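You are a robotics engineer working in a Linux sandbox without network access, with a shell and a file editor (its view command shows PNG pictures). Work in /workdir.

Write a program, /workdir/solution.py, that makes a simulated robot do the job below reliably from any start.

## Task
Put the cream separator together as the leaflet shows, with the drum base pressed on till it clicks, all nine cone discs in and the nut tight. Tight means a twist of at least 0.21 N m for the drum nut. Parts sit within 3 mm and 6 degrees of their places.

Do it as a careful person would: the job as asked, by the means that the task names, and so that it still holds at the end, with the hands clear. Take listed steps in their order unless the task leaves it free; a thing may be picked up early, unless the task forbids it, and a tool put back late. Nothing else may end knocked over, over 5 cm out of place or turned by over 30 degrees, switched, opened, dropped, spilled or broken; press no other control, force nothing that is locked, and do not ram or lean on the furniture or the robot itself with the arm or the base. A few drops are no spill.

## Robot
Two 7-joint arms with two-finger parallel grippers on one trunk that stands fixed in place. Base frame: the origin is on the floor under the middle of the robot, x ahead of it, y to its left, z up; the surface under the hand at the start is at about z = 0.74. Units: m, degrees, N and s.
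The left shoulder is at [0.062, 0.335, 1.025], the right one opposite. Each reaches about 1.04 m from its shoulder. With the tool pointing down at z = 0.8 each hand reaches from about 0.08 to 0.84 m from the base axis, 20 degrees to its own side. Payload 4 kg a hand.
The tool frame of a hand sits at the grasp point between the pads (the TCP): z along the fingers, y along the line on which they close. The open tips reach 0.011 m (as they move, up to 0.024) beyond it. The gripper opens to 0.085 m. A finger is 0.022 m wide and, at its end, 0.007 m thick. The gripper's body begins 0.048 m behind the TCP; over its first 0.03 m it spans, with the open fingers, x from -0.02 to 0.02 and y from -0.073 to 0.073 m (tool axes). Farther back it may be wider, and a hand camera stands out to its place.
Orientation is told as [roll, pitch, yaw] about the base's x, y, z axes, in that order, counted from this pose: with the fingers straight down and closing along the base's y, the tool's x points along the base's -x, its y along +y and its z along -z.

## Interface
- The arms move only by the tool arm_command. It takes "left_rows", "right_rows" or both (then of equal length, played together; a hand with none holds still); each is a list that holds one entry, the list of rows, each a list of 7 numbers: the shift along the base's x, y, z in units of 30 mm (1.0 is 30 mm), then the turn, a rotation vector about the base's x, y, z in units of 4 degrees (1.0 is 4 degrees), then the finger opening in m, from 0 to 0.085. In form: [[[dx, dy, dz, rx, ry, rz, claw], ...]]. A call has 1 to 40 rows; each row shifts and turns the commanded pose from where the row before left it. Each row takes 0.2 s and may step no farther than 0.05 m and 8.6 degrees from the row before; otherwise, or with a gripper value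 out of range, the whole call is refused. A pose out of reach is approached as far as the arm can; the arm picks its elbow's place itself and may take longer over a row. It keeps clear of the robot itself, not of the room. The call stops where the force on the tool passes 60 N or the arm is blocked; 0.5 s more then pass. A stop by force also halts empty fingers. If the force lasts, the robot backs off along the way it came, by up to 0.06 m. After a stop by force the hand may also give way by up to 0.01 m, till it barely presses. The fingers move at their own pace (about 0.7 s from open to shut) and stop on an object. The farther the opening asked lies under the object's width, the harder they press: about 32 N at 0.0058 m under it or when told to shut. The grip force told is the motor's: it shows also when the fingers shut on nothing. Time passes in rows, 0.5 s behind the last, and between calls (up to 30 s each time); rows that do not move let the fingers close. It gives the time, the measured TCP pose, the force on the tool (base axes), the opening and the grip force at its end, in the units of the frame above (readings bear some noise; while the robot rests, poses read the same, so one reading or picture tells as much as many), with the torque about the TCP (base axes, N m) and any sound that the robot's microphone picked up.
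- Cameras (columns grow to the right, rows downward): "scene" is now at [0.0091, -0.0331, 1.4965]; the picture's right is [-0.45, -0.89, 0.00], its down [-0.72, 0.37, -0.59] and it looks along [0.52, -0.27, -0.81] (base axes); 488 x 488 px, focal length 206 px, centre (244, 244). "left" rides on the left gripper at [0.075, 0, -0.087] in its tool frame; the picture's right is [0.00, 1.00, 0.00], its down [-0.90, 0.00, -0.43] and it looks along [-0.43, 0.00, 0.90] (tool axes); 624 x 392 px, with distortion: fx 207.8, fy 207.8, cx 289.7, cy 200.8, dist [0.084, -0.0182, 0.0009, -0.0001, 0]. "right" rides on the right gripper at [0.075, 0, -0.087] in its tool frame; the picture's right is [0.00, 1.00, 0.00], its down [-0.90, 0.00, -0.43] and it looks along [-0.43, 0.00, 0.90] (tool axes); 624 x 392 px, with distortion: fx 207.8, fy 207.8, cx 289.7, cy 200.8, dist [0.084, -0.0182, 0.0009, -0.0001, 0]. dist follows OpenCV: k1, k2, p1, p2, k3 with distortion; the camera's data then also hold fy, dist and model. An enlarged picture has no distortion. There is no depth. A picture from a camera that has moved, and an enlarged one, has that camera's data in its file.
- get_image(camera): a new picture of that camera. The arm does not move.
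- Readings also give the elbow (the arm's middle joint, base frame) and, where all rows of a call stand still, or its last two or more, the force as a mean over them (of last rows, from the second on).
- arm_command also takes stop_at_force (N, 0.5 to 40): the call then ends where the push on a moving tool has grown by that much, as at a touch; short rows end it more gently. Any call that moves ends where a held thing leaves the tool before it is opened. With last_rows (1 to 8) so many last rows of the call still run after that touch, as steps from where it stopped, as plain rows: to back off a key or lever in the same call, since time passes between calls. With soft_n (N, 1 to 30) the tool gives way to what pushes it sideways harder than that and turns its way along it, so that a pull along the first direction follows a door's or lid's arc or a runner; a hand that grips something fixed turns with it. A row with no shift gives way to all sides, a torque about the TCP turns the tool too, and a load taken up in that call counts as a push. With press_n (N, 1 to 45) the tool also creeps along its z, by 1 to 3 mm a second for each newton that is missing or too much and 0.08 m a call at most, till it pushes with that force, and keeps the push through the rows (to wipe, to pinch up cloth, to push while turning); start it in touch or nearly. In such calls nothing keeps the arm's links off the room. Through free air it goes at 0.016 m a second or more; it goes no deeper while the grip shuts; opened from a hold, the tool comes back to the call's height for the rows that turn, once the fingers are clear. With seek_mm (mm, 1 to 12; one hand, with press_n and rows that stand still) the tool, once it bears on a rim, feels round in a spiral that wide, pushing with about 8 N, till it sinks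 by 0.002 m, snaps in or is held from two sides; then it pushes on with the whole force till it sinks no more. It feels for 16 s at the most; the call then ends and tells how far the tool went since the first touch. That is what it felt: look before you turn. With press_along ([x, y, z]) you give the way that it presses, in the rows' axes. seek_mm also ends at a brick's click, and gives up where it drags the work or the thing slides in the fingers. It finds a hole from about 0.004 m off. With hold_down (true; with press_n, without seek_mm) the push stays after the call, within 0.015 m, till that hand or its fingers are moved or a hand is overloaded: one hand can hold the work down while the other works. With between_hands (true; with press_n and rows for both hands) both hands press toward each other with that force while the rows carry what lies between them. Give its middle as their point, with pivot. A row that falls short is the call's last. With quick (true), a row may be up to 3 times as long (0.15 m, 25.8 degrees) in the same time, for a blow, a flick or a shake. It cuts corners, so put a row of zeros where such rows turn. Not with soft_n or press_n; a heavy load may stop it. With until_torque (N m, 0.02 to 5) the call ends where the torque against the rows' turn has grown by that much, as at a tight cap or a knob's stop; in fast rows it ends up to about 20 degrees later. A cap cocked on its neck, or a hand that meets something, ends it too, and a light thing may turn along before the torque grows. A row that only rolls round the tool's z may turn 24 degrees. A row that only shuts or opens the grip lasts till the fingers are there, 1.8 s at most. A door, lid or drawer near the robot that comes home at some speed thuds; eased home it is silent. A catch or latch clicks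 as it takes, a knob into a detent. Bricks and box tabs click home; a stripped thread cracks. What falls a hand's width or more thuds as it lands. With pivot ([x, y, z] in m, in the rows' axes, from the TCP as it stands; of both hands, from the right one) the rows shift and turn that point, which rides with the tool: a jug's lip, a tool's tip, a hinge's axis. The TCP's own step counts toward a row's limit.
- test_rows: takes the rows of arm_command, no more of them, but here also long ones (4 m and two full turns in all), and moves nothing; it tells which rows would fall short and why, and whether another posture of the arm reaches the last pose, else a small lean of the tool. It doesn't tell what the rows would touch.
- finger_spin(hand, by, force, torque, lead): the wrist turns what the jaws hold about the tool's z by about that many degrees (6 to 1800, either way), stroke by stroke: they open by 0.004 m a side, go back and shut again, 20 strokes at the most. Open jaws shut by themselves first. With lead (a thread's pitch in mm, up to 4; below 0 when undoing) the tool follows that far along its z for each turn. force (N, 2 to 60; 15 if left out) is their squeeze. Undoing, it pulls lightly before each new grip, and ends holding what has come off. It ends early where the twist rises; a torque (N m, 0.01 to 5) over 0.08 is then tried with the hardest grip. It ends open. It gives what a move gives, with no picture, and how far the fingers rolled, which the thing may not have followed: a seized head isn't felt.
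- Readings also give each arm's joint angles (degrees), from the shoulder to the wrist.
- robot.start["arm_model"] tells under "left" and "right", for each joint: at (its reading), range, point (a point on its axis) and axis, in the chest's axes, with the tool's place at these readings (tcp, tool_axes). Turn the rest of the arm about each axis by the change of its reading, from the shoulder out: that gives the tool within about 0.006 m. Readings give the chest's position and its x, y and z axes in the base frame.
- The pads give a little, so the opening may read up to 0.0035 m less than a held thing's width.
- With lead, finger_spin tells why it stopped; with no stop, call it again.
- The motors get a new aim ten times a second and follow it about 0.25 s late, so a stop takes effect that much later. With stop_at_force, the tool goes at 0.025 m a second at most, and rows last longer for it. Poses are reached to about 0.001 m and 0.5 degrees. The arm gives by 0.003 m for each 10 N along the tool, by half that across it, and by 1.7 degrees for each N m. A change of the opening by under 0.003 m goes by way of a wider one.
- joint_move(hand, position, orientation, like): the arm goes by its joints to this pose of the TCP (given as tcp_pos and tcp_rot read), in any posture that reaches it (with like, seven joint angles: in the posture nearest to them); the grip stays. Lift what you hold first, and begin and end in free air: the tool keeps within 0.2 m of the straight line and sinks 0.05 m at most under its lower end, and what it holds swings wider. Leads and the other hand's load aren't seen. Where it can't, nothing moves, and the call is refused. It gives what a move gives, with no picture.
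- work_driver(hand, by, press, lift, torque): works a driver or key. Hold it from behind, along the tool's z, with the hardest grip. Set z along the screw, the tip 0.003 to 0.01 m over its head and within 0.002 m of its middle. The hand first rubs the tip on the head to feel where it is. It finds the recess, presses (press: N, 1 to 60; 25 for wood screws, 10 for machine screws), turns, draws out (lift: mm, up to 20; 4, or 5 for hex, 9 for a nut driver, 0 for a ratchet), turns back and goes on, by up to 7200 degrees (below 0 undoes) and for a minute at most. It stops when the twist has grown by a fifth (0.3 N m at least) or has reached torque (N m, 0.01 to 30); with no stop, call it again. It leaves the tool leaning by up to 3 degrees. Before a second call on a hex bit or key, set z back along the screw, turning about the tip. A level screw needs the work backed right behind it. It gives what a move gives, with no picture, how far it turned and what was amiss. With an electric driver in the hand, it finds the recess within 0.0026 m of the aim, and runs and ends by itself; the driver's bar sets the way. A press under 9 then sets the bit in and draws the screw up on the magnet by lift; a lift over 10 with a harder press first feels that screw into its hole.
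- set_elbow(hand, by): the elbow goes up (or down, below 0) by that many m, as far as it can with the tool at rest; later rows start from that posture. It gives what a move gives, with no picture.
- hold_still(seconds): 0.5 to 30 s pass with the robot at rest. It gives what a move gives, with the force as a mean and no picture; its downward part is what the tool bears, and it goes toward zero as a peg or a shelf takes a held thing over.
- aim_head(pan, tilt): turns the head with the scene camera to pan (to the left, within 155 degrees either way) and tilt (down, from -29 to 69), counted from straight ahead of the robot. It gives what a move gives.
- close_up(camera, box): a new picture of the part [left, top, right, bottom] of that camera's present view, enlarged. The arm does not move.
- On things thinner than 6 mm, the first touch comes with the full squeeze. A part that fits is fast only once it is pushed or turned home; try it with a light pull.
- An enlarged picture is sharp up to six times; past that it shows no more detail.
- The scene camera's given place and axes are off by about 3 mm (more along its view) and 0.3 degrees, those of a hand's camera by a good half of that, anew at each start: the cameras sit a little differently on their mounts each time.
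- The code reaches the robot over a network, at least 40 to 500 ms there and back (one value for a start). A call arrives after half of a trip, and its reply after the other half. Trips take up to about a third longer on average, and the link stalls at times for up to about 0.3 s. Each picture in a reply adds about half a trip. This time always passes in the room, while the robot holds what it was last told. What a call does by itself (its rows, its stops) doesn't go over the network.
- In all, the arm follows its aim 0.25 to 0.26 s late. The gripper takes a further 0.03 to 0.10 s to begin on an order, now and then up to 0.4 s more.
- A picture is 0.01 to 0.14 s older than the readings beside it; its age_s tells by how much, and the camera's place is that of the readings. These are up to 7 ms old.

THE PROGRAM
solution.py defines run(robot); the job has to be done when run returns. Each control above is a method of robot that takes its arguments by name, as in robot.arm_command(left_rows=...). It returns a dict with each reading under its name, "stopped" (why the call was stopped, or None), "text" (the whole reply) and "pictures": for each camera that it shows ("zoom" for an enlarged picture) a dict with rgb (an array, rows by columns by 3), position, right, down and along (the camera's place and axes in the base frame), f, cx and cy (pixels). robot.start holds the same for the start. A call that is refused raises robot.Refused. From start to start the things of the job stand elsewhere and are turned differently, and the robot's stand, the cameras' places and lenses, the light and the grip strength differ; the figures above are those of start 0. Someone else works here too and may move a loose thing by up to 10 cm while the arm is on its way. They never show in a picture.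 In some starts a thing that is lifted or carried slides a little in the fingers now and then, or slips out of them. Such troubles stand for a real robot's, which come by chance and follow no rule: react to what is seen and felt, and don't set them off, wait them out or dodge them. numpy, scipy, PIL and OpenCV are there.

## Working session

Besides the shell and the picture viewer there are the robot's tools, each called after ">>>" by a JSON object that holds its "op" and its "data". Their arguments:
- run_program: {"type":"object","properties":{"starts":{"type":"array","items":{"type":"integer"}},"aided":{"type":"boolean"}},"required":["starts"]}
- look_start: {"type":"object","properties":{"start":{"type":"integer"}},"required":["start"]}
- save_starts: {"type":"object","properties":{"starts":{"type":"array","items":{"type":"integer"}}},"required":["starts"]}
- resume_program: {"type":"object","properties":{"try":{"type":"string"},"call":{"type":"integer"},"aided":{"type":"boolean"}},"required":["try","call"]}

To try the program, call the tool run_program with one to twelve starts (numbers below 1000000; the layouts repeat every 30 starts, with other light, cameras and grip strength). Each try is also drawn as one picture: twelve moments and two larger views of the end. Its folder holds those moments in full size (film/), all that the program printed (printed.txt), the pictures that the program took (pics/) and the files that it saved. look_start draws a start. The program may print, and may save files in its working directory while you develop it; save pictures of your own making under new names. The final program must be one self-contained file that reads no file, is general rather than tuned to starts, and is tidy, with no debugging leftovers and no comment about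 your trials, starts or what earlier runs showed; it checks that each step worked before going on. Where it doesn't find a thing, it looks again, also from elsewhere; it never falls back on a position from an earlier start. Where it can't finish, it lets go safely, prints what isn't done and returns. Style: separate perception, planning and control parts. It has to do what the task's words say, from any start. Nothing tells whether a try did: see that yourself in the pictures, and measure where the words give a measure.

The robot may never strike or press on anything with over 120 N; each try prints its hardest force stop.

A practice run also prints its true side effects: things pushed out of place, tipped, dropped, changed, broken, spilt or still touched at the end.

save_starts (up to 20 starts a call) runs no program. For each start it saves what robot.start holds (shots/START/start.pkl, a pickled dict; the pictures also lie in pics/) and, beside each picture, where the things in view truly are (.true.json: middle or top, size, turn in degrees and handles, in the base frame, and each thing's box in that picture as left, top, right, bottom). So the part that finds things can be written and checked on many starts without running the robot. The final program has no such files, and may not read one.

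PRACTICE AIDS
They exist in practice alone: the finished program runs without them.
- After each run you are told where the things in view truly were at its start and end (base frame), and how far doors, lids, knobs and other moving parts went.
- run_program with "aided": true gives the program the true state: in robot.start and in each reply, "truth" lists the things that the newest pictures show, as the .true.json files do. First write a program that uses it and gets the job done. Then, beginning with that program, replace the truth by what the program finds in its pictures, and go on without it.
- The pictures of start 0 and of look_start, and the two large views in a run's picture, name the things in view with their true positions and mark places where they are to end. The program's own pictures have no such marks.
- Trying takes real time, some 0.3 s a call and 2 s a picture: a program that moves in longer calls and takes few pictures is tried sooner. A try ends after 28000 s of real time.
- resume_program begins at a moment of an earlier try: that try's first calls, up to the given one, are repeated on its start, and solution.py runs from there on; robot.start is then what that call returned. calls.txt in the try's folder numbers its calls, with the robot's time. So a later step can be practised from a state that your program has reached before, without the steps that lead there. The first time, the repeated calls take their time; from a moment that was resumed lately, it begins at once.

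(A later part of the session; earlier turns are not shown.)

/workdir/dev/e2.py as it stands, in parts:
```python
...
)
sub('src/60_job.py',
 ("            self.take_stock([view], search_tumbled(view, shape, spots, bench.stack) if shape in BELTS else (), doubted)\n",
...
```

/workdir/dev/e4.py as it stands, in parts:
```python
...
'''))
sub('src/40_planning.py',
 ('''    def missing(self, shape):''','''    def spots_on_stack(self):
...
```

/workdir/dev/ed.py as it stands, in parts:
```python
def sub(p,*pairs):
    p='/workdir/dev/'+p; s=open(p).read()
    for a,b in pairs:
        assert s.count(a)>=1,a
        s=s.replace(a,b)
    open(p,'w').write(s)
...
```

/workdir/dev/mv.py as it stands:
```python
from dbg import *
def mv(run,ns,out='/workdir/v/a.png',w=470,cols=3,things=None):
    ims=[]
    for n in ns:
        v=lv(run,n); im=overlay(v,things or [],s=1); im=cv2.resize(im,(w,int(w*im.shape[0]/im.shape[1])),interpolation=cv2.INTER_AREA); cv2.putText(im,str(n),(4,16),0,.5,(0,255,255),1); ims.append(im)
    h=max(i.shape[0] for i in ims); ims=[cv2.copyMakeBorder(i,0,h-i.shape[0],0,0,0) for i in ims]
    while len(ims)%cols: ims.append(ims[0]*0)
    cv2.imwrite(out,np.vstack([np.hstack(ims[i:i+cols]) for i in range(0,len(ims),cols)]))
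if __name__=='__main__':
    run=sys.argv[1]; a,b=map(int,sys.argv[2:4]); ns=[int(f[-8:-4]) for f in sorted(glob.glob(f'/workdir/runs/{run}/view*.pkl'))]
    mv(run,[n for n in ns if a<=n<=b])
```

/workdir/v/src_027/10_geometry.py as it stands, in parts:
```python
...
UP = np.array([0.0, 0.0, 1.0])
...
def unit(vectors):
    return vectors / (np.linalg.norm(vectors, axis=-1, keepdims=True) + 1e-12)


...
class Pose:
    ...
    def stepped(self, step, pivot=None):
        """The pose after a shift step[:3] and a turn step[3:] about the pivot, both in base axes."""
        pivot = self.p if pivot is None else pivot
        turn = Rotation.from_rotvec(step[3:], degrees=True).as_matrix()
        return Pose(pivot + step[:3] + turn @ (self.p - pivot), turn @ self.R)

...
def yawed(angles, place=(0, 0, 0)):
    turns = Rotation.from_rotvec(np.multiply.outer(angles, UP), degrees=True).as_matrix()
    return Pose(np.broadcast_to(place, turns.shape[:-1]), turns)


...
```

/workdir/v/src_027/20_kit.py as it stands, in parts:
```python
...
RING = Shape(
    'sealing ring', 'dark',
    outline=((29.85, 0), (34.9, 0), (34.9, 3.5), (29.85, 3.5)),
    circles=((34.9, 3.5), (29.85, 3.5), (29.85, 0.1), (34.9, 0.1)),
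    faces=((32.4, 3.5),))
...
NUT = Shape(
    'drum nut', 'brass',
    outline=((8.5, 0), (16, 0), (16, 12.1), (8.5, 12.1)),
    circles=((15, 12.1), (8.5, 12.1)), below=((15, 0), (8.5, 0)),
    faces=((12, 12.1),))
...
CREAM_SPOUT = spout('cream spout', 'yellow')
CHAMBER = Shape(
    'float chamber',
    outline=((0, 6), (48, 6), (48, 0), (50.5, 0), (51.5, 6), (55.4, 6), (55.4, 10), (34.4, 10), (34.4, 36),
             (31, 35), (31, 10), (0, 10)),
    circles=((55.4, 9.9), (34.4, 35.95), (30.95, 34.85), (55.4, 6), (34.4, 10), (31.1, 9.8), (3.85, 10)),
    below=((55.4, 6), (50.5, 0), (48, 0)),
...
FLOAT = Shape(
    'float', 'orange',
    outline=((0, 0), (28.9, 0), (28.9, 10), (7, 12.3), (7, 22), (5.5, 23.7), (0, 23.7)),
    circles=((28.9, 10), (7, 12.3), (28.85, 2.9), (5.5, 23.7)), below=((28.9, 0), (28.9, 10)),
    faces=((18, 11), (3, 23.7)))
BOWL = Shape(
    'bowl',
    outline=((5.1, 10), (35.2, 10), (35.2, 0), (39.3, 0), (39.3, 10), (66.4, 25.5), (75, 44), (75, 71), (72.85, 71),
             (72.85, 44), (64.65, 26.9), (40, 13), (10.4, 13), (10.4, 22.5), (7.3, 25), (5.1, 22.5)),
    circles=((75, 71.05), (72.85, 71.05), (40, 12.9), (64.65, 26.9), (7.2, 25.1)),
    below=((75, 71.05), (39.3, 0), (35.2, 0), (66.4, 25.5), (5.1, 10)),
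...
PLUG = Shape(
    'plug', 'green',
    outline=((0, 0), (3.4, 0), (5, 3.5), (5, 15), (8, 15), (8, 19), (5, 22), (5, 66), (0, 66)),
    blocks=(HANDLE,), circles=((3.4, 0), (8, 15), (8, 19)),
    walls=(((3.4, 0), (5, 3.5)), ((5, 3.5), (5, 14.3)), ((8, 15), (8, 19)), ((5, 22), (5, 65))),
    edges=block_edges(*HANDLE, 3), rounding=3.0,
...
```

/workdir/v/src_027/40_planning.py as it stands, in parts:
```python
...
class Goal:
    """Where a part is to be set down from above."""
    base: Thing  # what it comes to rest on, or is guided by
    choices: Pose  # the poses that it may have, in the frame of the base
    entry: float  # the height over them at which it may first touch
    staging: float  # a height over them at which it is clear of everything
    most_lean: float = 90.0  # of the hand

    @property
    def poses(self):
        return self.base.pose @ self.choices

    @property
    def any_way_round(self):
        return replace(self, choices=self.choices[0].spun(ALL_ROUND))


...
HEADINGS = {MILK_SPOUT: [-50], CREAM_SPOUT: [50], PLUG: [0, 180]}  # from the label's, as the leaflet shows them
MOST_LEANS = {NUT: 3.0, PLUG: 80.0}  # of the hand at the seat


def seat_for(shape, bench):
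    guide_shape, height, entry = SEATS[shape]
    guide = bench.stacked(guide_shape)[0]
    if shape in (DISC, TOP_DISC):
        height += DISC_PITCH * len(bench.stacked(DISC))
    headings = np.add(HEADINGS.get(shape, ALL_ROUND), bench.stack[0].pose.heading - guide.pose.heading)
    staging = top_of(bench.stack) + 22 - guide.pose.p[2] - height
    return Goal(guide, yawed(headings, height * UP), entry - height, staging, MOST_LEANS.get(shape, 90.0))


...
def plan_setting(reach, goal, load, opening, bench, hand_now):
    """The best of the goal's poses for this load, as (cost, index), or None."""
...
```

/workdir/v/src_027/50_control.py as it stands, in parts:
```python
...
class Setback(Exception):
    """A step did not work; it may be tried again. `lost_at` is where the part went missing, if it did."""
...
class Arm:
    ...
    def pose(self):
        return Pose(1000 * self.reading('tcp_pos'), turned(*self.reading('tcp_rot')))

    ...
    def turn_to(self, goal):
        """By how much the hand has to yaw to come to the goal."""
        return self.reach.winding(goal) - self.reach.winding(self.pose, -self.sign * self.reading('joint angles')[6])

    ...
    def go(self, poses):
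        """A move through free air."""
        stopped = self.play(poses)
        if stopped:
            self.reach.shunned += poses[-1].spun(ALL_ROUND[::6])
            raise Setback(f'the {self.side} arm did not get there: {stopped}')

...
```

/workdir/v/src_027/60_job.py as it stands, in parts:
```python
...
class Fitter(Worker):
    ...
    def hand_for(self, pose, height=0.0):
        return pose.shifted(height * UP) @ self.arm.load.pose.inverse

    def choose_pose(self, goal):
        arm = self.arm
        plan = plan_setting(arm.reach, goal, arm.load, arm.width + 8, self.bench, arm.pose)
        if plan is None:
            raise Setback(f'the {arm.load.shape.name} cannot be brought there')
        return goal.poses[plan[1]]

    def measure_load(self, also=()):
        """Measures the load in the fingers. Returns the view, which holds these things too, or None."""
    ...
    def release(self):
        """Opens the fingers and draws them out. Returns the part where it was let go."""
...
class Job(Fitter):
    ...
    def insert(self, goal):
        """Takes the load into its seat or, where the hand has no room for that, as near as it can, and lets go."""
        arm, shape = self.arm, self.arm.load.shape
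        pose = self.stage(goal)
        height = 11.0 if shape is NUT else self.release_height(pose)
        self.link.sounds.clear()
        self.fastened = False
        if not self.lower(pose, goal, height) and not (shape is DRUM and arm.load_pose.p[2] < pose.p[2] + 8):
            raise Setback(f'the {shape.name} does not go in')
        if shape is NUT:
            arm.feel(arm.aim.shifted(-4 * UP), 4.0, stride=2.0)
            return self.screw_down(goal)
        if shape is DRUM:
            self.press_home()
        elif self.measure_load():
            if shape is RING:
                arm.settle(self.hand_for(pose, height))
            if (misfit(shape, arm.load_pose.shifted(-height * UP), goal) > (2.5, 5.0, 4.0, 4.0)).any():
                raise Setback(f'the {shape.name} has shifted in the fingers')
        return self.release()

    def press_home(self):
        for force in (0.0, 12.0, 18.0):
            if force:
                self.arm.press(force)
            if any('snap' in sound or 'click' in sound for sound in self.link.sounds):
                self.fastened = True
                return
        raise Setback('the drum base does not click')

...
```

```bash
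cd /workdir/dev; cat t28.py | head -40; ls ../runs/025_start64/state* | tail -8; sed -n 905,935p ../runs/025_start64/log.txt | cut -c1-170; grep -n 'plug' ../runs/025_start64/log.txt | grep 'm0\.[6-9]' | tail -20 | cut -c1-170
```

```text
from mv import *
import sep
R='025_start67'; st=ls(R,'0056'); b=st['bench']
V=[lv(R,n) for n in (88,91,94)]; t=time.time(); S=b.spots_among(b.stack[0].pose.p,100.,4.5)
p=make_out(V,RING,S,b.hiders+b.loose); print(p and ps(p.pose),f'{time.time()-t:.0f}s')
if p:
    b.add_loose(p); goal=seat_for(RING,b); A=st['arms']
    for g,k in (('left','right'),('right','left')):
        print(g,plan_grip(A[g]['reach'],p,goal,b,A[g]['aim']),plan_rescue(A[g]['reach'],A[k]['reach'],p,goal,b,A[g]['aim']),plan_shove(A[g]['reach'],p,b))
../runs/025_start64/state0462.pkl
../runs/025_start64/state0471.pkl
../runs/025_start64/state0515.pkl
../runs/025_start64/state0558.pkl
../runs/025_start64/state0593.pkl
../runs/025_start64/state0602.pkl
../runs/025_start64/state0616.pkl
../runs/025_start64/state0662.pkl
463 1254s avel>travel>go_round>command  r [ 611.6 -667.9  842.4] [  -1  -49 -122] F [0.3 0.8 0.1] w70.0 q [11 39 35 89 65]  
   fit measure [464] plug (564.3,-741.6,752.9 t90.2 h-86.7) step [-0.9 -2.4 -5.9  2.4 -3.  -0.3] m0.97 s0.74
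465 1255s tch>take>grasp>glide>command  r [ 608.4 -671.7  826.8] [   0  -45 -123] F [ 0.5 -0.7  0.3] w43.0 q [10 43 34 85 63]  
466 1258s etch>take>grasp>feel>command  r [ 608.7 -670.9  776.9] [   0  -45 -123] F [0.  0.1 0. ] w43.0 q [10 43 34 82 60] {'stop_at_force': 5.0} 
467 1258s ch>take>grasp>settle>command  r [ 608.9 -671.8  776.5] [   0  -45 -123] F [-0.5 -0.2 -0.2] w43.0 q [10 43 33 81 61]  
468 1260s etch>take>grasp>feel>command  r [ 609.  -672.2  771.3] [   0  -45 -123] F [ 0.6 -0.5  0.4] w43.4 q [10 42 33 81 61] {'stop_at_force': 2.5} stopped in row 7 (rig
469 1262s ke>grasp>set_fingers>command  r [ 608.1 -672.2  772.1] [   0  -45 -123] F [-0.1 -0.4  2.9] w34.1 q [10 42 34 81 60]  
!! DROP plug row 28 of 41 (492.6,-249.5,1023.5 t44.8 h1.5)
470 1271s st>mount>insert>stage>travel  r [ 547.1 -287.6 1087.4] [   0    0 -173] F [-0.4  2.6  0.2] w25.6 q [-5 67  2 88  0]  heard: thud, thud stopped in row 28 (right 
!! Setback: the plug left the fingers.
471 1272s et_clear>set_fingers>command  r [ 547.8 -290.8 1087.5] [   1    0 -173] F [ 0.  -0.5 -1.3] w29.6 q [-4 67  2 88  0]  
== checkpoint 471 plug
472 1274s on_stack>set_fingers>command  r [ 547.8 -290.8 1087.5] [   1    0 -173] F [ 0.  -1.1  0.2] w85.0 q [-4 67  2 88  0]  
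   fit locate_on_stack [473] plug (553.1,-230.1,930.9 t1.9 h-179.6) step [ 0.2  1.6 -1.5  0.1  1.9  1.1] m0.27 s0.68
474 1276s avel>travel>go_round>command  r [ 529.1 -234.4 1110.8] [  0   0 180] F [-0.3  0.2  0.3] w85.0 q [ -4  65   2  92 -13]  
   fit locate_on_stack [473, 475] plug (553.2,-230.0,930.8 t1.7 h179.4) step [ 0.2  1.7 -1.6  0.2  1.7  0.1] m0.25 s0.68
476 1282s avel>travel>go_round>command  r [ 468.4 -330.4 1075.9] [  0   0 -60] F [ 0.3 -0.7  0.2] w85.0 q [-23  85   6  81 114]  
   fit locate_on_stack [473, 475, 477] plug (552.5,-231.4,932.8 t1.5 h177.4) step [-0.5  0.3  0.5 -0.7  1.3 -1.9] m0.16 s0.70
478 1292s avel>travel>go_round>command  r [ 476.5 -129.2 1074.6] [ 0 14 75] F [-0.1  1.1  0. ] w85.0 q [   6   66    7   96 -135]  
479 1294s avel>travel>go_round>command  r [ 477.4 -117.9 1061.2] [ 0 15 60] F [-0.4  0.  -0.5] w85.0 q [   9   62    3   99 -148]  
   fit locate_on_stack [473, 475, 477, 480] plug (553.2,-230.9,932.9 t1.6 h-179.1) step [ 0.2  0.8  0.5  1.2 -1.1  1.7] m0.14 s0.71
   fit locate_on_stack [473, 475, 477, 480] plug (551.4,-229.4,931.0 t5.2 h179.0) step [-1.5  2.3 -1.3  1.6  4.9 -0.3] m0.20 s0.72
   fit locate_on_stack [473, 475, 477, 480] plug (551.7,-231.9,940.5 t6.6 h-175.8) step [-1.3 -0.2 -1.8  0.4  6.6  4.9] m0.15 s0.77
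   fit locate_on_stack [473, 475, 477, 480] plug (544.8,-232.2,949.6 t5.6 h-180.0) step [-8.2 -0.5 -7.8 -2.7  5.   0.9] m0.13 s0.81
   fit locate_on_stack [473, 475, 477, 480] plug (557.8,-234.2,951.4 t5.8 h179.7) step [ 4.9 -2.5  3.  -3.  -4.9  0.3] m0.14 s0.79
   fit locate_on_stack [473, 475, 477, 480] plug (551.5,-229.4,931.0 t5.2 h179.1) step [ 0.   0.   0.   0.  -0.   0.1] m0.20 s0.72
481 1305s avel>travel>go_round>command  r [ 451.  -308.9 1147.4] [  0   0 -86] F [ 0.3 -0.7 -0.2] w85.0 q [-21  76   4  93  87]  
482 1308s avel>travel>go_round>command  r [ 447.7 -331.4 1148.8] [  0   0 -60] F [ 0.2 -0.3 -0.3] w85.0 q [-23  76   5  94 116]  
484 1315s avel>travel>go_round>command  r [ 499.9 -218.1 1179.4] [  0  15 165] F [-0.8  0.  -0.2] w85.0 q [-12  72  11  85 -37]  
486 1319s avel>travel>go_round>command  r [ 428.3 -300.1 1152.6] [  0 -15 120] F [ 0.2 -0.4  0.2] w85.0 q [  0  74 -12 102 -56]  
   fit make_out [473, 475, 477, 480, 483, 485, 487] plug (554.2,-230.8,927.9 t4.5 h-180.0) step [ 2.7 -1.4 -3.2 -1.9 -0.4  1.1] m0.12 s0.66
1031:   fit make_out [513, 515] plug (776.3,-350.6,749.0 t92.6 h-33.2) step [ 1.7 -4.   3.6 -0.6 -0.4 -1. ] m0.91 s0.87
1032:   fit make_out [513, 515] plug (776.3,-350.6,749.0 t92.6 h-33.7) step [ 0. -0.  0. -0.  0. -0.] m0.91 s0.87
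1140:   fit make_out [556, 558] plug (776.1,-350.3,748.7 t92.6 h-24.6) step [-0.1  0.2 -0.1 -0.1 -0.1  0.3] m0.89 s0.87
1141:   fit make_out [556, 558] plug (776.1,-350.3,748.7 t92.6 h-24.3) step [ 0.  0.  0.  0. -0.  0.] m0.90 s0.87
1142:   fit make_out [556, 558] plug (776.1,-350.3,748.7 t92.6 h-24.2) step [-2.8 -1.5  3.3 -0.2 -0.6 -1.3] m0.89 s0.87
1143:   fit make_out [556, 558] plug (776.1,-350.3,748.7 t92.6 h-23.7) step [ 0.  0. -0.  0. -0.  0.] m0.89 s0.87
1150:   fit make_out [556, 558] plug (776.1,-350.3,748.7 t92.6 h-24.3) step [ 1.8 -3.9  3.3 -0.2 -0.6 -0.9] m0.90 s0.87
1151:   fit make_out [556, 558] plug (776.1,-350.3,748.7 t92.6 h-23.9) step [ 0.  0. -0.  0. -0.  0.] m0.89 s0.87
1280:   fit make_out [614, 616] plug (776.1,-350.5,748.8 t92.4 h-38.7) step [-2.1 -1.3  3.4 -0.7 -0.2 -1. ] m0.94 s0.83
1281:   fit make_out [614, 616] plug (776.1,-350.5,748.8 t92.5 h-39.2) step [-0. -0.  0. -0.  0. -0.] m0.93 s0.83
1408:   fit make_out [655, 657] plug (776.1,-350.5,748.9 t92.6 h-36.5) step [-0.6  1.4 -1.4  2.5 -0.8  0.1] m0.92 s0.87
1409:   fit make_out [655, 657] plug (776.1,-350.5,748.9 t92.6 h-35.4) step [-0. -0. -0.  0. -0. -0.] m0.92 s0.87
1410:   fit make_out [655, 657] plug (776.1,-350.5,748.8 t92.6 h-34.6) step [-3.3 -1.6  3.4 -0.6 -0.4 -1.3] m0.91 s0.87
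1411:   fit make_out [655, 657] plug (776.1,-350.5,748.9 t92.6 h-34.7) step [-0. -0.  0. -0. -0. -0.] m0.92 s0.87
1418:   fit make_out [655, 657] plug (776.1,-350.5,748.8 t92.6 h-34.1) step [ 1.8 -3.8  3.5 -0.6 -0.4 -0.9] m0.92 s0.87
1419:   fit make_out [655, 657] plug (776.1,-350.5,748.9 t92.6 h-34.6) step [-0. -0.  0. -0.  0. -0.] m0.92 s0.87
1429:   fit make_out [659, 661] plug (774.5,-346.8,743.2 t92.4 h5.8) step [ 9.2  2.5 -2.2  1.1 -1.   2.3] m0.70 s0.63
1430:   fit make_out [659, 661] plug (774.6,-346.8,743.1 t92.3 h6.8) step [ 0.   0.  -0.1  0.   0.1  0. ] m0.71 s0.63
1437:   fit make_out [659, 661] plug (774.5,-346.8,743.2 t92.4 h4.1) step [ 8.6 -4.3 -2.2  1.1 -1.  -1.3] m0.68 s0.63
1438:   fit make_out [659, 661] plug (774.6,-346.7,743.1 t92.3 h7.9) step [ 0.1  0.  -0.1  0.2  0.1  0.1] m0.71 s0.63
```

```bash
cd /workdir/dev; cat src/32_search.py
```

```text
def edge_directions(rgb, grain):
    """For each pixel, the cosine and sine of twice the bearing across its edge, weighted by the edge's clearness."""
    across, along = (cv2.Sobel(rgb, -1, *order, scale=1 / 8) for order in ((1, 0), (0, 1)))
    xx, yy, xy = (np.einsum('ijk,ijk->ij', a, b) for a, b in ((across, across), (along, along), (across, along)))
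    return np.stack([xx - yy, 2 * xy]) / (xx + yy + (1.5 * grain) ** 2)


class Sheet:
    """A level rectangle of cells, onto which pictures are laid as if seen from straight above."""

    def __init__(self, corners, cell):
        (left, near), (right, far) = np.min(corners, 0)[:2], np.max(corners, 0)[:2]
        self.cell = cell
        self.places = np.stack(np.meshgrid(np.arange(left, right, cell), np.arange(near, far, cell)), -1)

    @classmethod
    def under(cls, view, height):
        """The sheet that the view covers."""
        corners = view.onto_level(np.array(list(product(*zip((0, 0), view.size)))), height)
        return cls(corners, max(1.0, np.sqrt(np.ptp(corners[:, :2], axis=0).prod() / view.size.prod())))

    def picture(self, view, height):
        """What the view shows of the level at this height, and where it shows it."""
        pixels = view.project(np.insert(self.places, 2, height, axis=-1))
        return view.sample(pixels), view.shows(pixels)

    def roundness(self, view, radius, height):
        """For each place, how much of a level circle round it runs along edges of the picture."""
        rgb, shown = self.picture(view, height)
        span = int(radius / self.cell) + 3
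        y, x = np.mgrid[-span:span + 1, -span:span + 1]
        band = np.exp(-0.5 * (np.hypot(x, y) - radius / self.cell) ** 2)
        return sum(cv2.filter2D(field * shown, -1, band * wave(2 * np.arctan2(y, x)) / band.sum(),
                                borderType=cv2.BORDER_CONSTANT)
                   for field, wave in zip(edge_directions(rgb, view.grain), (np.cos, np.sin)))


def with_heading(views, thing):
    """The thing, if it is a spout, turned about its axis so that its snout lies where its colour shows."""
    if thing.shape not in SPOUTS:
        return thing
    poses = [thing.pose.spun(yaw) for yaw in range(0, 360, 3)]
    shares = sum(colour_share(view, np.array([pose @ SNOUT for pose in poses]), thing.shape.colour) for view in views)
    return Thing(thing.shape, poses[np.argmax(ndimage.gaussian_filter1d(shares, 1.5, mode='wrap'))])


def faces_so(views, thing, if_hidden):
    """Whether the views show the thing's snout, if it has one, where its pose puts it."""
    if thing.shape not in SPOUTS:
        return True
    snout = thing.pose @ SNOUT
    shares = [colour_share(view, snout[None, seen], thing.shape.colour)[0]
              for view in views if (seen := view.sees(snout, [])).sum() > 5]
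    return max(shares) > 0.3 if shares else if_hidden


def find_label(view, stack):
    """The pose of the stack's base with the heading at which the view plainly shows its label, or None."""
    fits = [fit([view], Thing(LABEL, pose), Slack(0.3, 0.3, 0.05, 8), [Thing(HOUSING, pose), *stack[1:]], pose.p, 30)
            for pose in stack[0].pose.spun(ALL_ROUND)]
    best = max(fits, key=lambda found: found.match * (found.seen > 0.24))
    return yawed(best.pose.heading, stack[0].pose.p) if best.match > 0.68 and best.seen > 0.24 else None


def round_guesses(view, shape, sheet, level, count):
    """Upright poses on this level at which the picture shows the shape's main circles and its colour."""
    score = np.mean([sheet.roundness(view, radius, level + height) for radius, height in shape.circles[:3]], 0)
    peaks = (score == ndimage.maximum_filter(score, 9)) & (score > 0.17)
    if not peaks.any():
        return []
    places = np.insert(sheet.places[peaks][np.argsort(-score[peaks])], 2, level, axis=1)
    coloured = colour_share(view, places[:, None] + shape.face_points, shape.colour) > 0.45
    return [Pose(place) for place in places[coloured][:count]]


def plug_guesses(view, sheet, level):
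    """Poses of the plug, lying either way round or standing, for each green patch of its size."""
    rgb, shown = sheet.picture(view, level + 4)
    patches, count = ndimage.label(ndimage.binary_opening(has_colour(rgb, 'green') * shown))
    areas = np.bincount(patches.ravel()) * sheet.cell ** 2
    guesses = []
    for index in np.flatnonzero((areas > 200) & (areas < 3000)):
        places = sheet.places[patches == index]
        direction = np.linalg.svd(places - places.mean(0), full_matrices=False)[2][0]
        extent = (places - places.mean(0)) @ direction
        middle = np.r_[places.mean(0) + direction * (extent.min() + extent.max()) / 2, level + 4]
        for way in (0, 180):
            lying = turned(pitch=92, yaw=bearing(direction) + way)
            guesses.append(Pose(middle - 40 * lying[:, 2], lying))
        standing = view.onto_level(view.project(middle), level + 65) - 65 * UP
        guesses += [Pose(standing, turned(yaw=yaw)) for yaw in (0, 45, 90, 135)]
    return guesses


def rating(views, shape, found, others):
    """How well a fit bears out that it is this shape, from 0 to 1."""
    toppling = shape is PLUG and 5 < found.pose.tilt < 60
    colour = own_colour(views, Thing(shape, found.pose), others)
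    return found.match * min(1.0, found.seen / 0.6) * min(1.0, colour / 0.8) * (0.7 if toppling else 1.0)


def bear_out(view, shape, guesses, slack, others):
    """Those of the guesses that a fit bears out, as sightings (rating, thing)."""
    sightings = []
    for guess in guesses:
        rough = fit([view], Thing(shape, guess), slack, others, tries=60)
        if rough.match > 0.3:
            fine = fit([view], with_heading([view], Thing(shape, rough.pose)), Slack(1.5, 4, 3), others, tries=20)
            sightings.append((rating([view], shape, fine, others), Thing(shape, fine.pose)))
    return [entry for entry in sightings if entry[0] > 0.55]


def search(view, shape, level, count, others):
    """Sightings of everything at about this level that looks like the shape as it is laid out."""
    sheet = Sheet.under(view, level)
    guesses = plug_guesses(view, sheet, level) if shape is PLUG else round_guesses(view, shape, sheet, level, count)
    return bear_out(view, shape, guesses, Slack(4, 6, 5, 10), others)


ATTITUDES = np.array([turned(pitch=tilt, yaw=yaw) for tilt in range(0, 181, 15)
                      for yaw in np.linspace(0, 360, int(24 * np.sin(np.radians(tilt))) + 1, endpoint=False)])


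def strange_edges(view, known, blur):
    """The directions of those edges of the view that the known things do not account for."""
    fields, taken = np.dstack(edge_directions(view.rgb, view.grain)), np.zeros(view.rgb.shape[:2], np.uint8)
    for thing in known:
        if thing.shape.circles:
            points, directions = thing.shape.contour(thing.pose.inverse @ view.camera.p)
            strokes = np.stack([view.project(thing.pose @ (points + side * directions)) for side in (-2.5, 2.5)], 1)
            strokes = strokes[view.sees(thing.pose @ points, known)].astype(np.int32)
            cv2.polylines(taken, list(strokes), False, 1, int(blur) + 3)
    fields = cv2.GaussianBlur(fields * (1 - taken[..., None]), (0, 0), blur)
    fields[[0, -1]] = fields[:, [0, -1]] = 0
    return fields


def edge_scores(view, shape, poses, places, known):
    """How well the view's edges bear out the shape in each of the poses, shifted to each of the places."""
    centre = places.mean(0)
    fields = strange_edges(view, known, 1.3 * view.focal / np.linalg.norm(centre - view.camera.p))
    scores = np.zeros((len(poses.p), len(places)), np.float32)
    for pose, row in zip(poses, scores):
        there = pose.shifted(centre)
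        points, directions = shape.contour(there.inverse @ view.camera.p)
        visible = np.flatnonzero(view.unhidden(there @ points, [Thing(shape, there)]))
        chosen = visible[::len(visible) // 50 + 1]
        along = view.project(there @ (points + directions)[chosen]) - view.project(there @ points[chosen])
        doubled = 2 * np.arctan2(along[:, 0], -along[:, 1])
        wanted = np.c_[np.cos(doubled), np.sin(doubled)].astype(np.float32)
        if len(chosen) > 12 and np.linalg.norm(wanted.mean(0)) < 0.6:  # seen edge on, it would match any straight line
            row[:] = np.concatenate([
                np.einsum('ijk,jk->i', sample(fields, view.project_sums(batch, pose @ points[chosen])), wanted)
                for batch in np.array_split(places, len(places) // 4000 + 1)]) / len(chosen) * len(visible) ** 0.25
    return scores


def cuts_into(thing, others, depth):
    """Whether the thing would reach so deep into one of the other parts, or be that very one."""
    return any(min(clearance(thing.skin(), [other], 0), clearance(other.skin(), [thing], 0)) < -depth
               or other.shape is thing.shape and np.linalg.norm(other.middle - thing.middle) < 2.8
               for other in others if other.shape is not LEAFLET)


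def tumbled_guesses(views, shape, places, others):
    """Likely poses of the shape in any attitude, with its lowest point at the height of one of the places."""
    places = places[np.any([view.shows(view.project(places)) for view in views], 0)]
    if not len(places):
        return []
    if shape is PLUG:
        levels = np.arange(places[:, 2].min(), places[:, 2].max() + 1, 15)
        return [guess for view, level in product(views, levels)
                for guess in plug_guesses(view, Sheet.under(view, level), level)
                if not cuts_into(Thing(shape, guess), others, 5)]
    body = replace(shape, blocks=()).skin()  # a snout may point any way
    poses = Pose(-(ATTITUDES @ body.mean(0)) * (1, 1, 0) - (ATTITUDES[:, 2] @ body.T).min(1)[:, None] * UP, ATTITUDES)
    scores = sum(edge_scores(view, shape, poses, places, others) for view in views)
    tops = np.argsort(-scores, axis=1)[:, :60]
    turns, spots = np.repeat(np.arange(len(tops)), tops.shape[1]), tops.ravel()
    worth, poses = scores[turns, spots], poses[turns].shifted(places[spots])
    faces, skins = (poses.p[:, None] + points @ poses.R.transpose(0, 2, 1)
                    for points in (shape.face_points, body[::len(body) // 60 + 1]))
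    worth *= np.max([colour_share(view, faces, shape.colour) for view in views], 0) > 0.25
    for other in others:
        near = np.flatnonzero(np.linalg.norm(poses.p - other.middle, axis=1) < other.radius + 2 * shape.ball[1])
        worth[near[other.distance(skins[near]).min(1) < -4]] = 0
    guesses = []
    while len(guesses) < 16 and worth.max() > 0:
        guesses.append(poses[worth.argmax()])
        apart = np.linalg.norm(poses.p - guesses[-1].p, axis=1)
        worth[apart < 15] *= 0.93
        worth[(apart < 8) & (angle_between(poses.axis, guesses[-1].axis) < 20)] = 0
    return guesses


def search_tumbled(view, shape, places, others):
    """Sightings of the shape, however it lies at one of the places."""
    guesses = tumbled_guesses([view], shape, places, others)
    return [entry for entry in bear_out(view, shape, guesses, Slack(3, 8, 8, 8), others) if entry[0] > 0.68]


def make_out(views, shape, places, others, guesses=()):
    """A part that may have fallen, as several views together show it; None if they do not bear it out."""
    best, part = 0.62, None
    for guess in [*guesses, *tumbled_guesses(views, shape, places, others)]:
        rough = fit(views, Thing(shape, guess), Slack(4, 6, 6, 8), others, tries=60)
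        if rough.match > 0.3:
            fine = fit(views, with_heading(views, Thing(shape, rough.pose)), Slack(1.5, 2, 3), others, tries=30)
            worth = rating(views, shape, fine, others) + 0.03 * (fine.pose.tilt < 10)
            if worth > best and not cuts_into(Thing(shape, fine.pose), others, 3):
                best, part = worth, Thing(shape, fine.pose)
    if part and shape in REVERSIBLE and part.pose.tilt > 90:
        part.pose = part.pose @ Pose(REVERSIBLE[shape] * UP, turned(roll=180))
    return part


def still_there(view, thing, others):
    """False if the view shows the thing's place well, and does not show it there."""
    found = fit([view], thing, Slack(2.5, 4, 3), others, tries=20)
    return found.seen < 0.5 or found.match > 0.55


def overlapping(one, other):
    """Whether two sightings claim the same piece of the table."""
    if PLUG in (one.shape, other.shape):
        return np.linalg.norm((one.middle - other.middle)[:2]) < 10
    widths = [max(r for r, _ in thing.shape.outline) for thing in (one, other)]
    return np.linalg.norm((one.pose.p - other.pose.p)[:2]) < 0.7 * sum(widths)


def pick_out(sightings, wanted, known=()):
    """Sightings of the wanted shapes that overlap neither each other nor known things.

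    Where two claim one place, the one that explains more edges wins.
    """
    def evidence(sighting):
        return (sighting[0] - 0.58) * sum(radius for radius, _ in sighting[1].shape.circles) ** 0.75

    wanted, chosen = list(wanted), []
    for _, thing in sorted(sightings, key=evidence, reverse=True):
        if thing.shape in wanted and not any(overlapping(thing, other) for other in [*chosen, *known]):
            chosen.append(thing)
            wanted.remove(thing.shape)
    return chosen


def find_mats(views):
    sheet = Sheet([(150, -1000), (1000, 550)], 2.0)
    teal = 0.0
    for view in views:
        rgb, shown = sheet.picture(view, TABLE_HEIGHT + MAT_THICKNESS)
        teal = teal + has_colour(rgb, 'teal') * shown
    patches, count = ndimage.label(ndimage.binary_opening(teal, np.ones((13, 13))))
    mats = []
    for index in range(1, count + 1):
        places = sheet.places[patches == index]
        if len(places) * sheet.cell ** 2 > 20000:
            middle, (length, width), yaw = cv2.minAreaRect(places.astype(np.float32))
            block = ((-length / 2 - 1, -width / 2 - 1, 0), (length / 2 + 1, width / 2 + 1, MAT_THICKNESS))
            mats.append(Thing(Shape('mat', blocks=(block,)), yawed(yaw, (*middle, TABLE_HEIGHT))))
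    return mats


def find_leaflet(view):
    """The leaflet, as the leaning board that is brighter than what lies round it, or None."""
    def border(inset):
        corners = [(0, 210 - inset, inset), (0, 210 - inset, 300 - inset), (0, inset - 210, 300 - inset),
                   (0, inset - 210, inset)]
        return np.concatenate([np.linspace(corners[i - 1], corners[i], 9)[1:-1] for i in range(4)])

    places = np.insert(Sheet([(500, -600), (1050, 300)], 7.0).places.reshape(-1, 2), 2, TABLE_HEIGHT, axis=1)
    best, pose = 0.0, None
    for yaw in range(-30, 31, 3):
        leaning = Pose(R=turned(pitch=LEAFLET_LEAN, yaw=yaw))
        inside, outside = (view.sample(view.project(places[:, None] + leaning @ border(inset))).mean(-1)
                           for inset in (7, -7))
        contrast = np.tanh(np.log((inside + 1) / (outside + 1)) / 0.1).mean(1)
        if contrast.max() > best:
            best, pose = contrast.max(), leaning.shifted(places[contrast.argmax()])
    return Thing(LEAFLET, pose) if best > 0.5 else None


def calibrate(views, thing, camera):
    """Corrects the camera's mount and the thing's place till all views agree about the thing.

    The thing is round and stands upright at a known height. Returns whether they came to agree.
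    """
    doubt = np.array([2, 2, 4, 0.2, 0.2, 0.2, 100, 100, 0.1, 0.05, 0.05, 0.05])
    error = camera.mount_error
    for slack in (Slack(4, 5, 1.5), Slack(1, 1, 0.7), Slack(0.5, 0.5, 0.4)):
        fits = [fit([view], thing, slack, tries=100) for view in views]
        if not all(found.good for found in fits):
            return False
        normal = np.diag(doubt ** -2.0)
        goal = normal @ np.r_[-error, np.zeros(6)]
        for view, found in zip(views, fits):
            axes, lever = view.camera.R, found.pivot - view.camera.p
            effect = np.hstack([np.zeros((6, 6)), np.eye(6)])
            effect[:3, :3], effect[3:, 3:6] = -axes, -axes
            effect[:3, 3:6] = -np.radians(np.cross(axes.T, lever).T)
            normal += effect.T @ found.weight @ effect
            goal += effect.T @ found.weight @ np.r_[found.pivot - thing.middle, thing.pose.step_to(found.pose)[3:]]
        change, step = np.linalg.solve(normal, goal).reshape(2, 6)
        error = error + change
        thing.pose = thing.pose.shifted(step[:3] * (1, 1, 0))
        for view in views:
            view.correct(error)
    if max(np.linalg.norm(found.pivot - thing.middle) for found in fits) > 1.5:
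        return False
    camera.mount_error = error
    return True
```

```bash
cd /workdir/dev; cat > p1.py <<'EOF'
from ed import *
sub('src/40_planning.py',
("""    most_lean: float = 90.0  # of the hand

    @property
    def poses""","""    most_lean: float = 90.0  # of the hand
    turnable: bool = False  # whether the part may also go in any way round, to be turned there

    @property
    def poses"""),
("""MOST_LEANS = {NUT: 3.0, PLUG: 80.0}  # of the hand at the seat
""","""MOST_LEANS = {NUT: 3.0, PLUG: 80.0}  # of the hand at the seat
CENTRED = (CREAM_SPOUT, CHAMBER, FLOAT, BOWL)  # parts with play, of which some is used to keep to the separator's axis
CENTRING = 0.7
"""),
("""    return Goal(guide, yawed(headings, height * UP), entry - height, staging, MOST_LEANS.get(shape, 90.0))
""","""    inward = guide.pose.inverse @ bench.stack[0].pose.p * (1, 1, 0)
    place = height * UP + unit(inward) * min(np.linalg.norm(inward), CENTRING) * (shape in CENTRED)
    return Goal(guide, yawed(headings, place), entry - height, staging, MOST_LEANS.get(shape, 90.0), shape is PLUG)
"""))
sub('src/60_job.py',
("""        plan = plan_setting(arm.reach, goal, arm.load, arm.width + 8, self.bench, arm.pose)
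        if plan is None:
            raise Setback(f'the {arm.load.shape.name} cannot be brought there')
        return goal.poses[plan[1]]
""","""        for option in [goal] + [goal.any_way_round] * goal.turnable:
            plan = plan_setting(arm.reach, option, arm.load, arm.width + 8, self.bench, arm.pose)
            if plan:
                return option.poses[plan[1]]
        raise Setback(f'the {arm.load.shape.name} cannot be brought there')
"""),
("""        elif self.measure_load():
            if shape is RING:""","""        elif shape is not PLUG and self.measure_load():
            if shape is RING:"""),
("""    def press_home(self):
""","""    def turn_in_seat(self, goal):
        \"\"\"Turns the load, which stands in its seat, to its heading, and lets go.\"\"\"
        arm, start = self.arm, self.arm.load_pose
        turn = arm.turn_to(self.hand_for(self.choose_pose(goal)))
        pivot = start @ (0, 0, start.inverse @ arm.pose.p @ UP)
        angles = np.linspace(0, turn, int(abs(turn) / 4) + 2)
        arm.go([arm.aim.stepped(np.r_[0, 0, 0, angle * UP], pivot) for angle in (*angles[1:], turn)])
        self.release()

    def press_home(self):
"""))
EOF
python3 p1.py; sed -n '/def pick_up/,/def give_up/p' src/60_job.py
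```

```text
    def pick_up(self, part, goal):
        """Gets the part free and into a hand. A lying plug may have to be stood in its seat first, any way round."""
        if part.shape is PLUG and part.pose.tilt > 30 and not self.choose_grip(part, goal):
            self.fetch(part, goal.any_way_round)
            part, self.lost_at = self.insert(goal.any_way_round), None
        self.fetch(part, goal)
        if part.shape is NUT and (misfit(NUT, self.origin, goal)[:2] < (4, 14)).all():
            self.unscrew()

    def mount(self):
        """Puts the next part on."""
        shape = self.bench.to_mount[0]
        if shape in SPOUTS and not (self.arm.load or self.read_label()):
            self.relocate_stack()
            raise Setback('the label of the separator base is not to be seen')
        goal = seat_for(shape, self.bench)
        if self.lost_at is not None and self.bench.over_stack(self.lost_at) and self.confirm(shape, goal):
            return
        if self.arm.load and self.misses >= MOST_MISSES:
            self.put_back()
            if self.confirm(shape, goal):
                return
            self.lost_at = None
        part = None if self.arm.load else self.find(shape)
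        if part and shape in (RING, DISC) and (misfit(shape, part.pose, goal)[:2] < (20, 18)).all():
            self.nudge(part, goal)
        else:
            if part:
                self.pick_up(part, goal)
            self.misses += 1
            self.insert(goal)
        if not self.confirm(shape, goal):
            raise Setback(f'the {shape.name} does not sit right')

    def give_up(self):
```

```bash
cd /workdir/runs; sed -n 625,665p 027_start136/log.txt | cut -c1-175; echo; sed -n 548,582p 027_start138/log.txt | cut -c1-175
```

```text
== checkpoint 394 plug
395 1213s avel>travel>go_round>command  r [ 617.2 -656.   924.8] [  2 -29  46] F [-0.8  0.8  1.1] w69.9 q [ 22  54 -46  83 -75]  
396 1214s avel>travel>go_round>command  r [ 613.8 -659.8  838.3] [  4 -49  45] F [ 0.7  0.2 -0.7] w69.9 q [ 12  57 -59  83 -59]  
   fit measure [397] plug (671.8,-595.8,761.0 t99.2 h93.2) step [-0.1 -0.3  3.7  8.8  1.6 -1. ] m0.91 s0.82
398 1227s avel>travel>go_round>command  r [ 613.7 -659.3  838.1] [ -12   40 -166] F [-0.3  0.2  0.6] w69.9 q [-24  76 -29  46  86]  
399 1231s avel>travel>go_round>command  r [ 614.2 -658.8  836.5] [ -16   53 -146] F [0.3 1.3 0.4] w69.9 q [-30  49 -24  77 100]  
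400 1233s up>travel>travel>raise_elbow set_elbow r [ 614.2 -658.9  835.9] [ -17   53 -147] F [-0.2  0.2 -0.2] w69.9 q [ -5  49 -48  84 110] {'by': 0.02384203064189592} 
   fit measure [401] plug (671.6,-596.1,760.5 t99.1 h94.7) step [-0.2 -0.3 -0.8  0.1  0.3  0.2] m0.86 s0.85
402 1239s tch>take>grasp>glide>command  r [ 615.8 -658.5  823.2] [ -17   53 -147] F [ 0.2 -0.7  0. ] w42.8 q [ -5  48 -48  84 110]  
403 1242s etch>take>grasp>feel>command  r [ 616.1 -658.9  769.6] [ -17   53 -146] F [-0.2 -0.6 -0.7] w42.8 q [ -5  45 -47  82 112] {'stop_at_force': 5.0} 
404 1244s ch>take>grasp>settle>command  r [ 614.7 -658.6  770.5] [ -17   53 -146] F [0.  0.  0.3] w42.8 q [ -5  46 -47  82 112]  
405 1245s etch>take>grasp>feel>command  r [ 615.4 -659.5  766.2] [ -17   53 -147] F [0.4 0.4 0. ] w42.8 q [ -5  46 -47  81 113] {'stop_at_force': 2.5} stopped in row 6 (right 
406 1247s ke>grasp>set_fingers>command  r [ 615.2 -659.6  766.5] [ -17   53 -147] F [-0.1  0.2 -1. ] w34.2 q [ -5  46 -47  82 113]  
407 1261s avel>travel>go_round>command  r [ 536.7 -180.4 1098.7] [ 0  0 -1] F [-0.6  0.5  0. ] w34.2 q [-14  62   7  91 157]  
408 1264s avel>travel>go_round>command  r [ 536.  -180.3 1097.8] [  0 -45   0] F [-0.6 -0.1 -0.3] w34.2 q [-13 112  42  32 120]  
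   fit measure_load [409] plug (560.5,-179.7,1013.6 t2.4 h0.8) step [ 5.3  1.2 -1.2 -0.1 -2.5  1. ] m0.87 s0.79
   fit follow_stack [409] bowl (555.8,-181.3,922.0 t0.0 h179.8) step [ 0.3 -0.2 -0.1  0.  -0.   0. ] m0.93 s0.89
410 1266s t>insert>stage>glide>command  r [ 534.7 -181.2 1099.3] [  0 -42  -1] F [-1.1 -0.3  0.1] w34.2 q [-13 110  38  36 124]  
411 1269s nt>insert>lower>feel>command  r [ 535.  -181.8 1036.9] [  0 -42  -1] F [ 0.8 -0.3 -0.9] w34.2 q [-11 118  53  28 106] {'stop_at_force': 4.0} 
412 1271s nt>insert>lower>feel>command  r [ 534.6 -181.6 1033.5] [  0 -42  -1] F [ 0.1 -0.2  0.9] w34.2 q [-11 118  54  27 105] {'stop_at_force': 4.0} stopped in row 5 (right 
413 1272s nt>insert>lower>feel>command  r [ 534.1 -181.3 1033.4] [  0 -43  -1] F [-1.  -0.4  0.3] w34.2 q [-11 118  56  27 104] {'stop_at_force': 6.0} stopped in row 4 (right 
414 1274s nt>insert>lower>feel>command  r [ 534.2 -181.7 1033.4] [  0 -43  -1] F [0.6 0.  0.9] w34.2 q [-11 119  56  27 104] {'stop_at_force': 8.0} stopped in row 5 (right han
!! Setback: the plug does not go in.
415 1276s get_clear>rise>glide>command  r [ 534.8 -182.2 1097.8] [  0 -42  -1] F [ 0.  -0.1 -0.8] w34.2 q [-14 110  38  36 124]  
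== checkpoint 415 plug
416 1278s avel>travel>go_round>command  r [ 534.9 -181.4 1099.3] [  0 -42  -1] F [-0.8 -0.3 -0.4] w34.2 q [-14 109  37  36 125]  
   fit measure_load [417] plug (557.9,-181.2,1012.5 t1.1 h-0.3) step [ 2.1  0.2 -1.7  0.1 -1.1 -0.1] m0.70 s0.82
   fit measure_load [417] plug (554.9,-181.3,1009.7 t2.2 h2.8) step [-1.   0.2 -4.5  0.2  2.2  2.9] m0.85 s0.81
   fit follow_stack [417] bowl (555.8,-181.3,921.9 t0.0 h179.8) step [ 0.   0.  -0.1  0.  -0.  -0. ] m0.93 s0.90
418 1280s t>insert>stage>glide>command  r [ 532.5 -179.9 1104. ] [  0 -44  -4] F [-1.1 -0.5 -0.8] w34.2 q [-15 110  44  39 115]  
419 1283s nt>insert>lower>feel>command  r [ 532.  -180.7 1040.5] [  0 -44  -4] F [ 0.8  0.3 -0.2] w34.2 q [-13 118  60  32  96] {'stop_at_force': 4.0} 
420 1285s nt>insert>lower>feel>command  r [ 532.3 -180.2 1032.9] [  0 -44  -4] F [0.  0.  0.2] w34.2 q [-13 119  63  31  93] {'stop_at_force': 4.0} stopped in row 6 (right han
421 1286s nt>insert>lower>feel>command  r [ 532.1 -180.1 1032.8] [  0 -45  -4] F [-0.5  0.1  0.9] w34.2 q [-13 119  64  31  92] {'stop_at_force': 6.0} stopped in row 4 (right 
422 1288s nt>insert>lower>feel>command  r [ 532.8 -179.3 1032.5] [  0 -45  -4] F [-0.8 -0.6  0.6] w34.2 q [-13 119  65  31  91] {'stop_at_force': 8.0} stopped in row 4 (right 
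!! Setback: the plug does not go in.
423 1290s get_clear>rise>glide>command  r [ 532.3 -179.9 1101.3] [  0 -44  -4] F [ 0.4  0.2 -0.8] w34.2 q [-15 110  45  38 113]  
== checkpoint 423 plug
424 1300s avel>travel>go_round>command  r [ 472.9  -47.8 1101.2] [  0   0 178] F [0.3 0.3 1.2] w34.2 q [ 18  63  -8  92 -31]  
425 1307s avel>travel>go_round>command  r [442.2  16.9 821. ] [-6 48 85] F [ 0.7 -0.1 -0.5] w34.2 q [  39   44   -3  103 -136]  
   fit measure_load [426] plug (443.8,-70.0,803.3 t93.6 h-84.6) step [ 1.1  2.9  1.5 -0.8 -0.4 -0.2] m0.91 s0.85
427 1309s _back>put_down>glide>command  r [440.2  15.4 821.1] [-5 47 86] F [ 0.3  0.4 -0.1] w34.2 q [  38   46   -3  101 -136]  

   fit measure_load [388] plug (499.2,-275.1,930.5 t0.1 h78.3) step [-0.5  0.2 -0.2  0.1 -0.1  0.2] m0.95 s0.72
389 1198s e>let_go>set_fingers>command  r [ 495.  -297.2 1007.7] [   2   73 -100] F [-0.3  1.4  0.6] w43.2 q [-49 103 -39  64 126]  
390 1201s t>release>rise>glide>command  r [ 494.6 -297.2 1063. ] [  2  73 -99] F [ 0.  -0.3  0.5] w43.2 q [-52 100 -41  69 121]  
391 1203s up>travel>travel>raise_elbow set_elbow r [ 495.  -296.9 1062.7] [  2  73 -99] F [ 1.1  0.4 -0.5] w43.2 q [-17 101 -57  86 136] {'by': 0.050532617404123355} 
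392 1211s avel>travel>go_round>command  r [ 499.4 -275.2 1095.3] [  0   0 169] F [ 0.5  0.3 -1.2] w70.3 q [  3  76  -1  86 -17]  
   fit measure [393] plug (498.6,-276.1,931.2 t0.2 h78.2) step [-0.6 -1.   0.7 -0.1  0.1 -0.1] m0.91 s0.51
394 1213s tch>take>grasp>glide>command  r [ 498.7 -276.  1080.4] [  0   0 168] F [0.5 0.2 0. ] w27.8 q [  3  78  -1  84 -18]  
395 1216s etch>take>grasp>feel>command  r [ 498.5 -276.1 1025.3] [  0   0 168] F [ 0.9 -0.2  0.1] w27.8 q [  3  87  -1  74 -18] {'stop_at_force': 5.0} 
396 1218s ke>grasp>set_fingers>command  r [ 498.4 -276.1 1025.4] [  0   0 168] F [-0.5  0.   0.5] w9.9 q [  3  87  -1  74 -18]  
397 1223s avel>travel>go_round>command  r [ 498.4 -275.  1108.9] [ 0  0 93] F [ 0.3  0.  -0.3] w9.9 q [ 16  74  -4  89 -90]  
   fit measure_load [398] plug (498.5,-275.7,1014.0 t0.6 h3.1) step [-0.2  0.1 -0.7 -0.3 -0.1  0.2] m0.81 s0.52
   fit measure_load [398] plug (498.5,-275.3,1012.9 t1.2 h2.9) step [-0.2  0.5 -1.9 -0.9 -0.2  0. ] m0.83 s0.53
   fit follow_stack [398] bowl (499.1,-275.8,921.7 t0.0 h-177.0) step [-0.3 -0.3  0.  -0.  -0.   0. ] m0.97 s0.89
399 1226s t>insert>stage>glide>command  r [ 499.3 -275.6 1109.8] [ 0  0 93] F [0.4 0.  0.3] w9.9 q [ 16  74  -5  89 -90]  
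400 1229s nt>insert>lower>feel>command  r [ 498.5 -276.  1045.8] [ 1  0 93] F [-0.3  0.1 -0.5] w9.9 q [ 16  84  -6  79 -89] {'stop_at_force': 4.0} 
401 1230s >insert>lower>settle>command  r [ 498.6 -276.1 1045.8] [ 1  0 93] F [-0.2  0.6 -0.4] w9.9 q [ 16  84  -6  79 -89]  
402 1234s nt>insert>lower>feel>command  r [ 499.4 -275.8 1025.7] [ 1  0 93] F [0.2 0.4 0.4] w9.9 q [ 16  86  -6  75 -88] {'stop_at_force': 4.0} stopped in row 11 (right hand):
   fit measure_load [403] plug (498.5,-274.8,929.8 t0.5 h3.0) step [-0.2  0.6 -1.  -0.3  0.2 -0.1] m0.72 s0.48
   fit measure_load [403] plug (498.5,-271.1,924.5 t2.9 h2.9) step [-0.2  4.3 -6.3  2.7  0.1 -0.2] m0.78 s0.38
!! Setback: the plug has shifted in the fingers.
404 1237s get_clear>rise>glide>command  r [ 499.  -276.2 1114.1] [ 1  0 93] F [-0.1 -0.3 -0.9] w9.9 q [ 16  72  -5  91 -89]  
== checkpoint 404 plug
405 1239s avel>travel>go_round>command  r [ 498.8 -275.6 1115.9] [ 0  3 93] F [ 0.2  1.  -0.5] w9.9 q [ 16  72  -2  90 -92]  
   fit measure_load [406] plug (499.6,-277.7,1015.9 t1.1 h3.1) step [ 0.5 -1.4  1.2 -0.9  0.1  0.2] m0.81 s0.43
   fit measure_load [406] plug (499.7,-280.1,1020.4 t3.5 h3.0) step [ 0.6 -3.8  5.8 -3.3  0.   0.1] m0.80 s0.43
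   fit follow_stack [406] bowl (499.0,-275.7,921.7 t0.0 h-177.0) step [-0.1  0.1  0.   0.   0.  -0. ] m0.98 s0.87
407 1241s t>insert>stage>glide>command  r [ 498.9 -276.3 1114.9] [ 0  2 93] F [-0.3 -0.6  0.2] w9.9 q [ 16  73  -3  90 -91]  
408 1245s nt>insert>lower>feel>command  r [ 498.7 -275.5 1052.3] [ 0  2 93] F [0.2 0.7 0.6] w9.9 q [ 16  83  -3  79 -91] {'stop_at_force': 4.0} 
409 1248s nt>insert>lower>feel>command  r [ 498.2 -275.5 1025.6] [ 0  2 93] F [0.4 0.7 0.6] w9.9 q [ 16  86  -4  75 -91] {'stop_at_force': 4.0} stopped in row 12 (right hand):
   fit measure_load [410] plug (497.5,-275.2,925.0 t0.6 h3.0) step [-1.1  0.5 -0.6  0.2  0.5 -0.2] m0.76 s0.36
   fit measure_load [410] plug (498.0,-276.3,927.5 t1.5 h2.9) step [-0.5 -0.6  2.  -1.5  0.  -0.3] m0.81 s0.44
!! Setback: the plug has shifted in the fingers.
411 1252s get_clear>rise>glide>command  r [ 498.  -275.9 1113.2] [ 0  2 93] F [-0.2 -0.4 -0.2] w9.9 q [ 16  73  -3  90 -91]  
== checkpoint 411 plug
412 1261s avel>travel>go_round>command  r [ 498.2 -424.2 1113.3] [  0   2 -44] F [-0.2  0.1 -0.8] w9.9 q [-17  70   5  92 144]  
```

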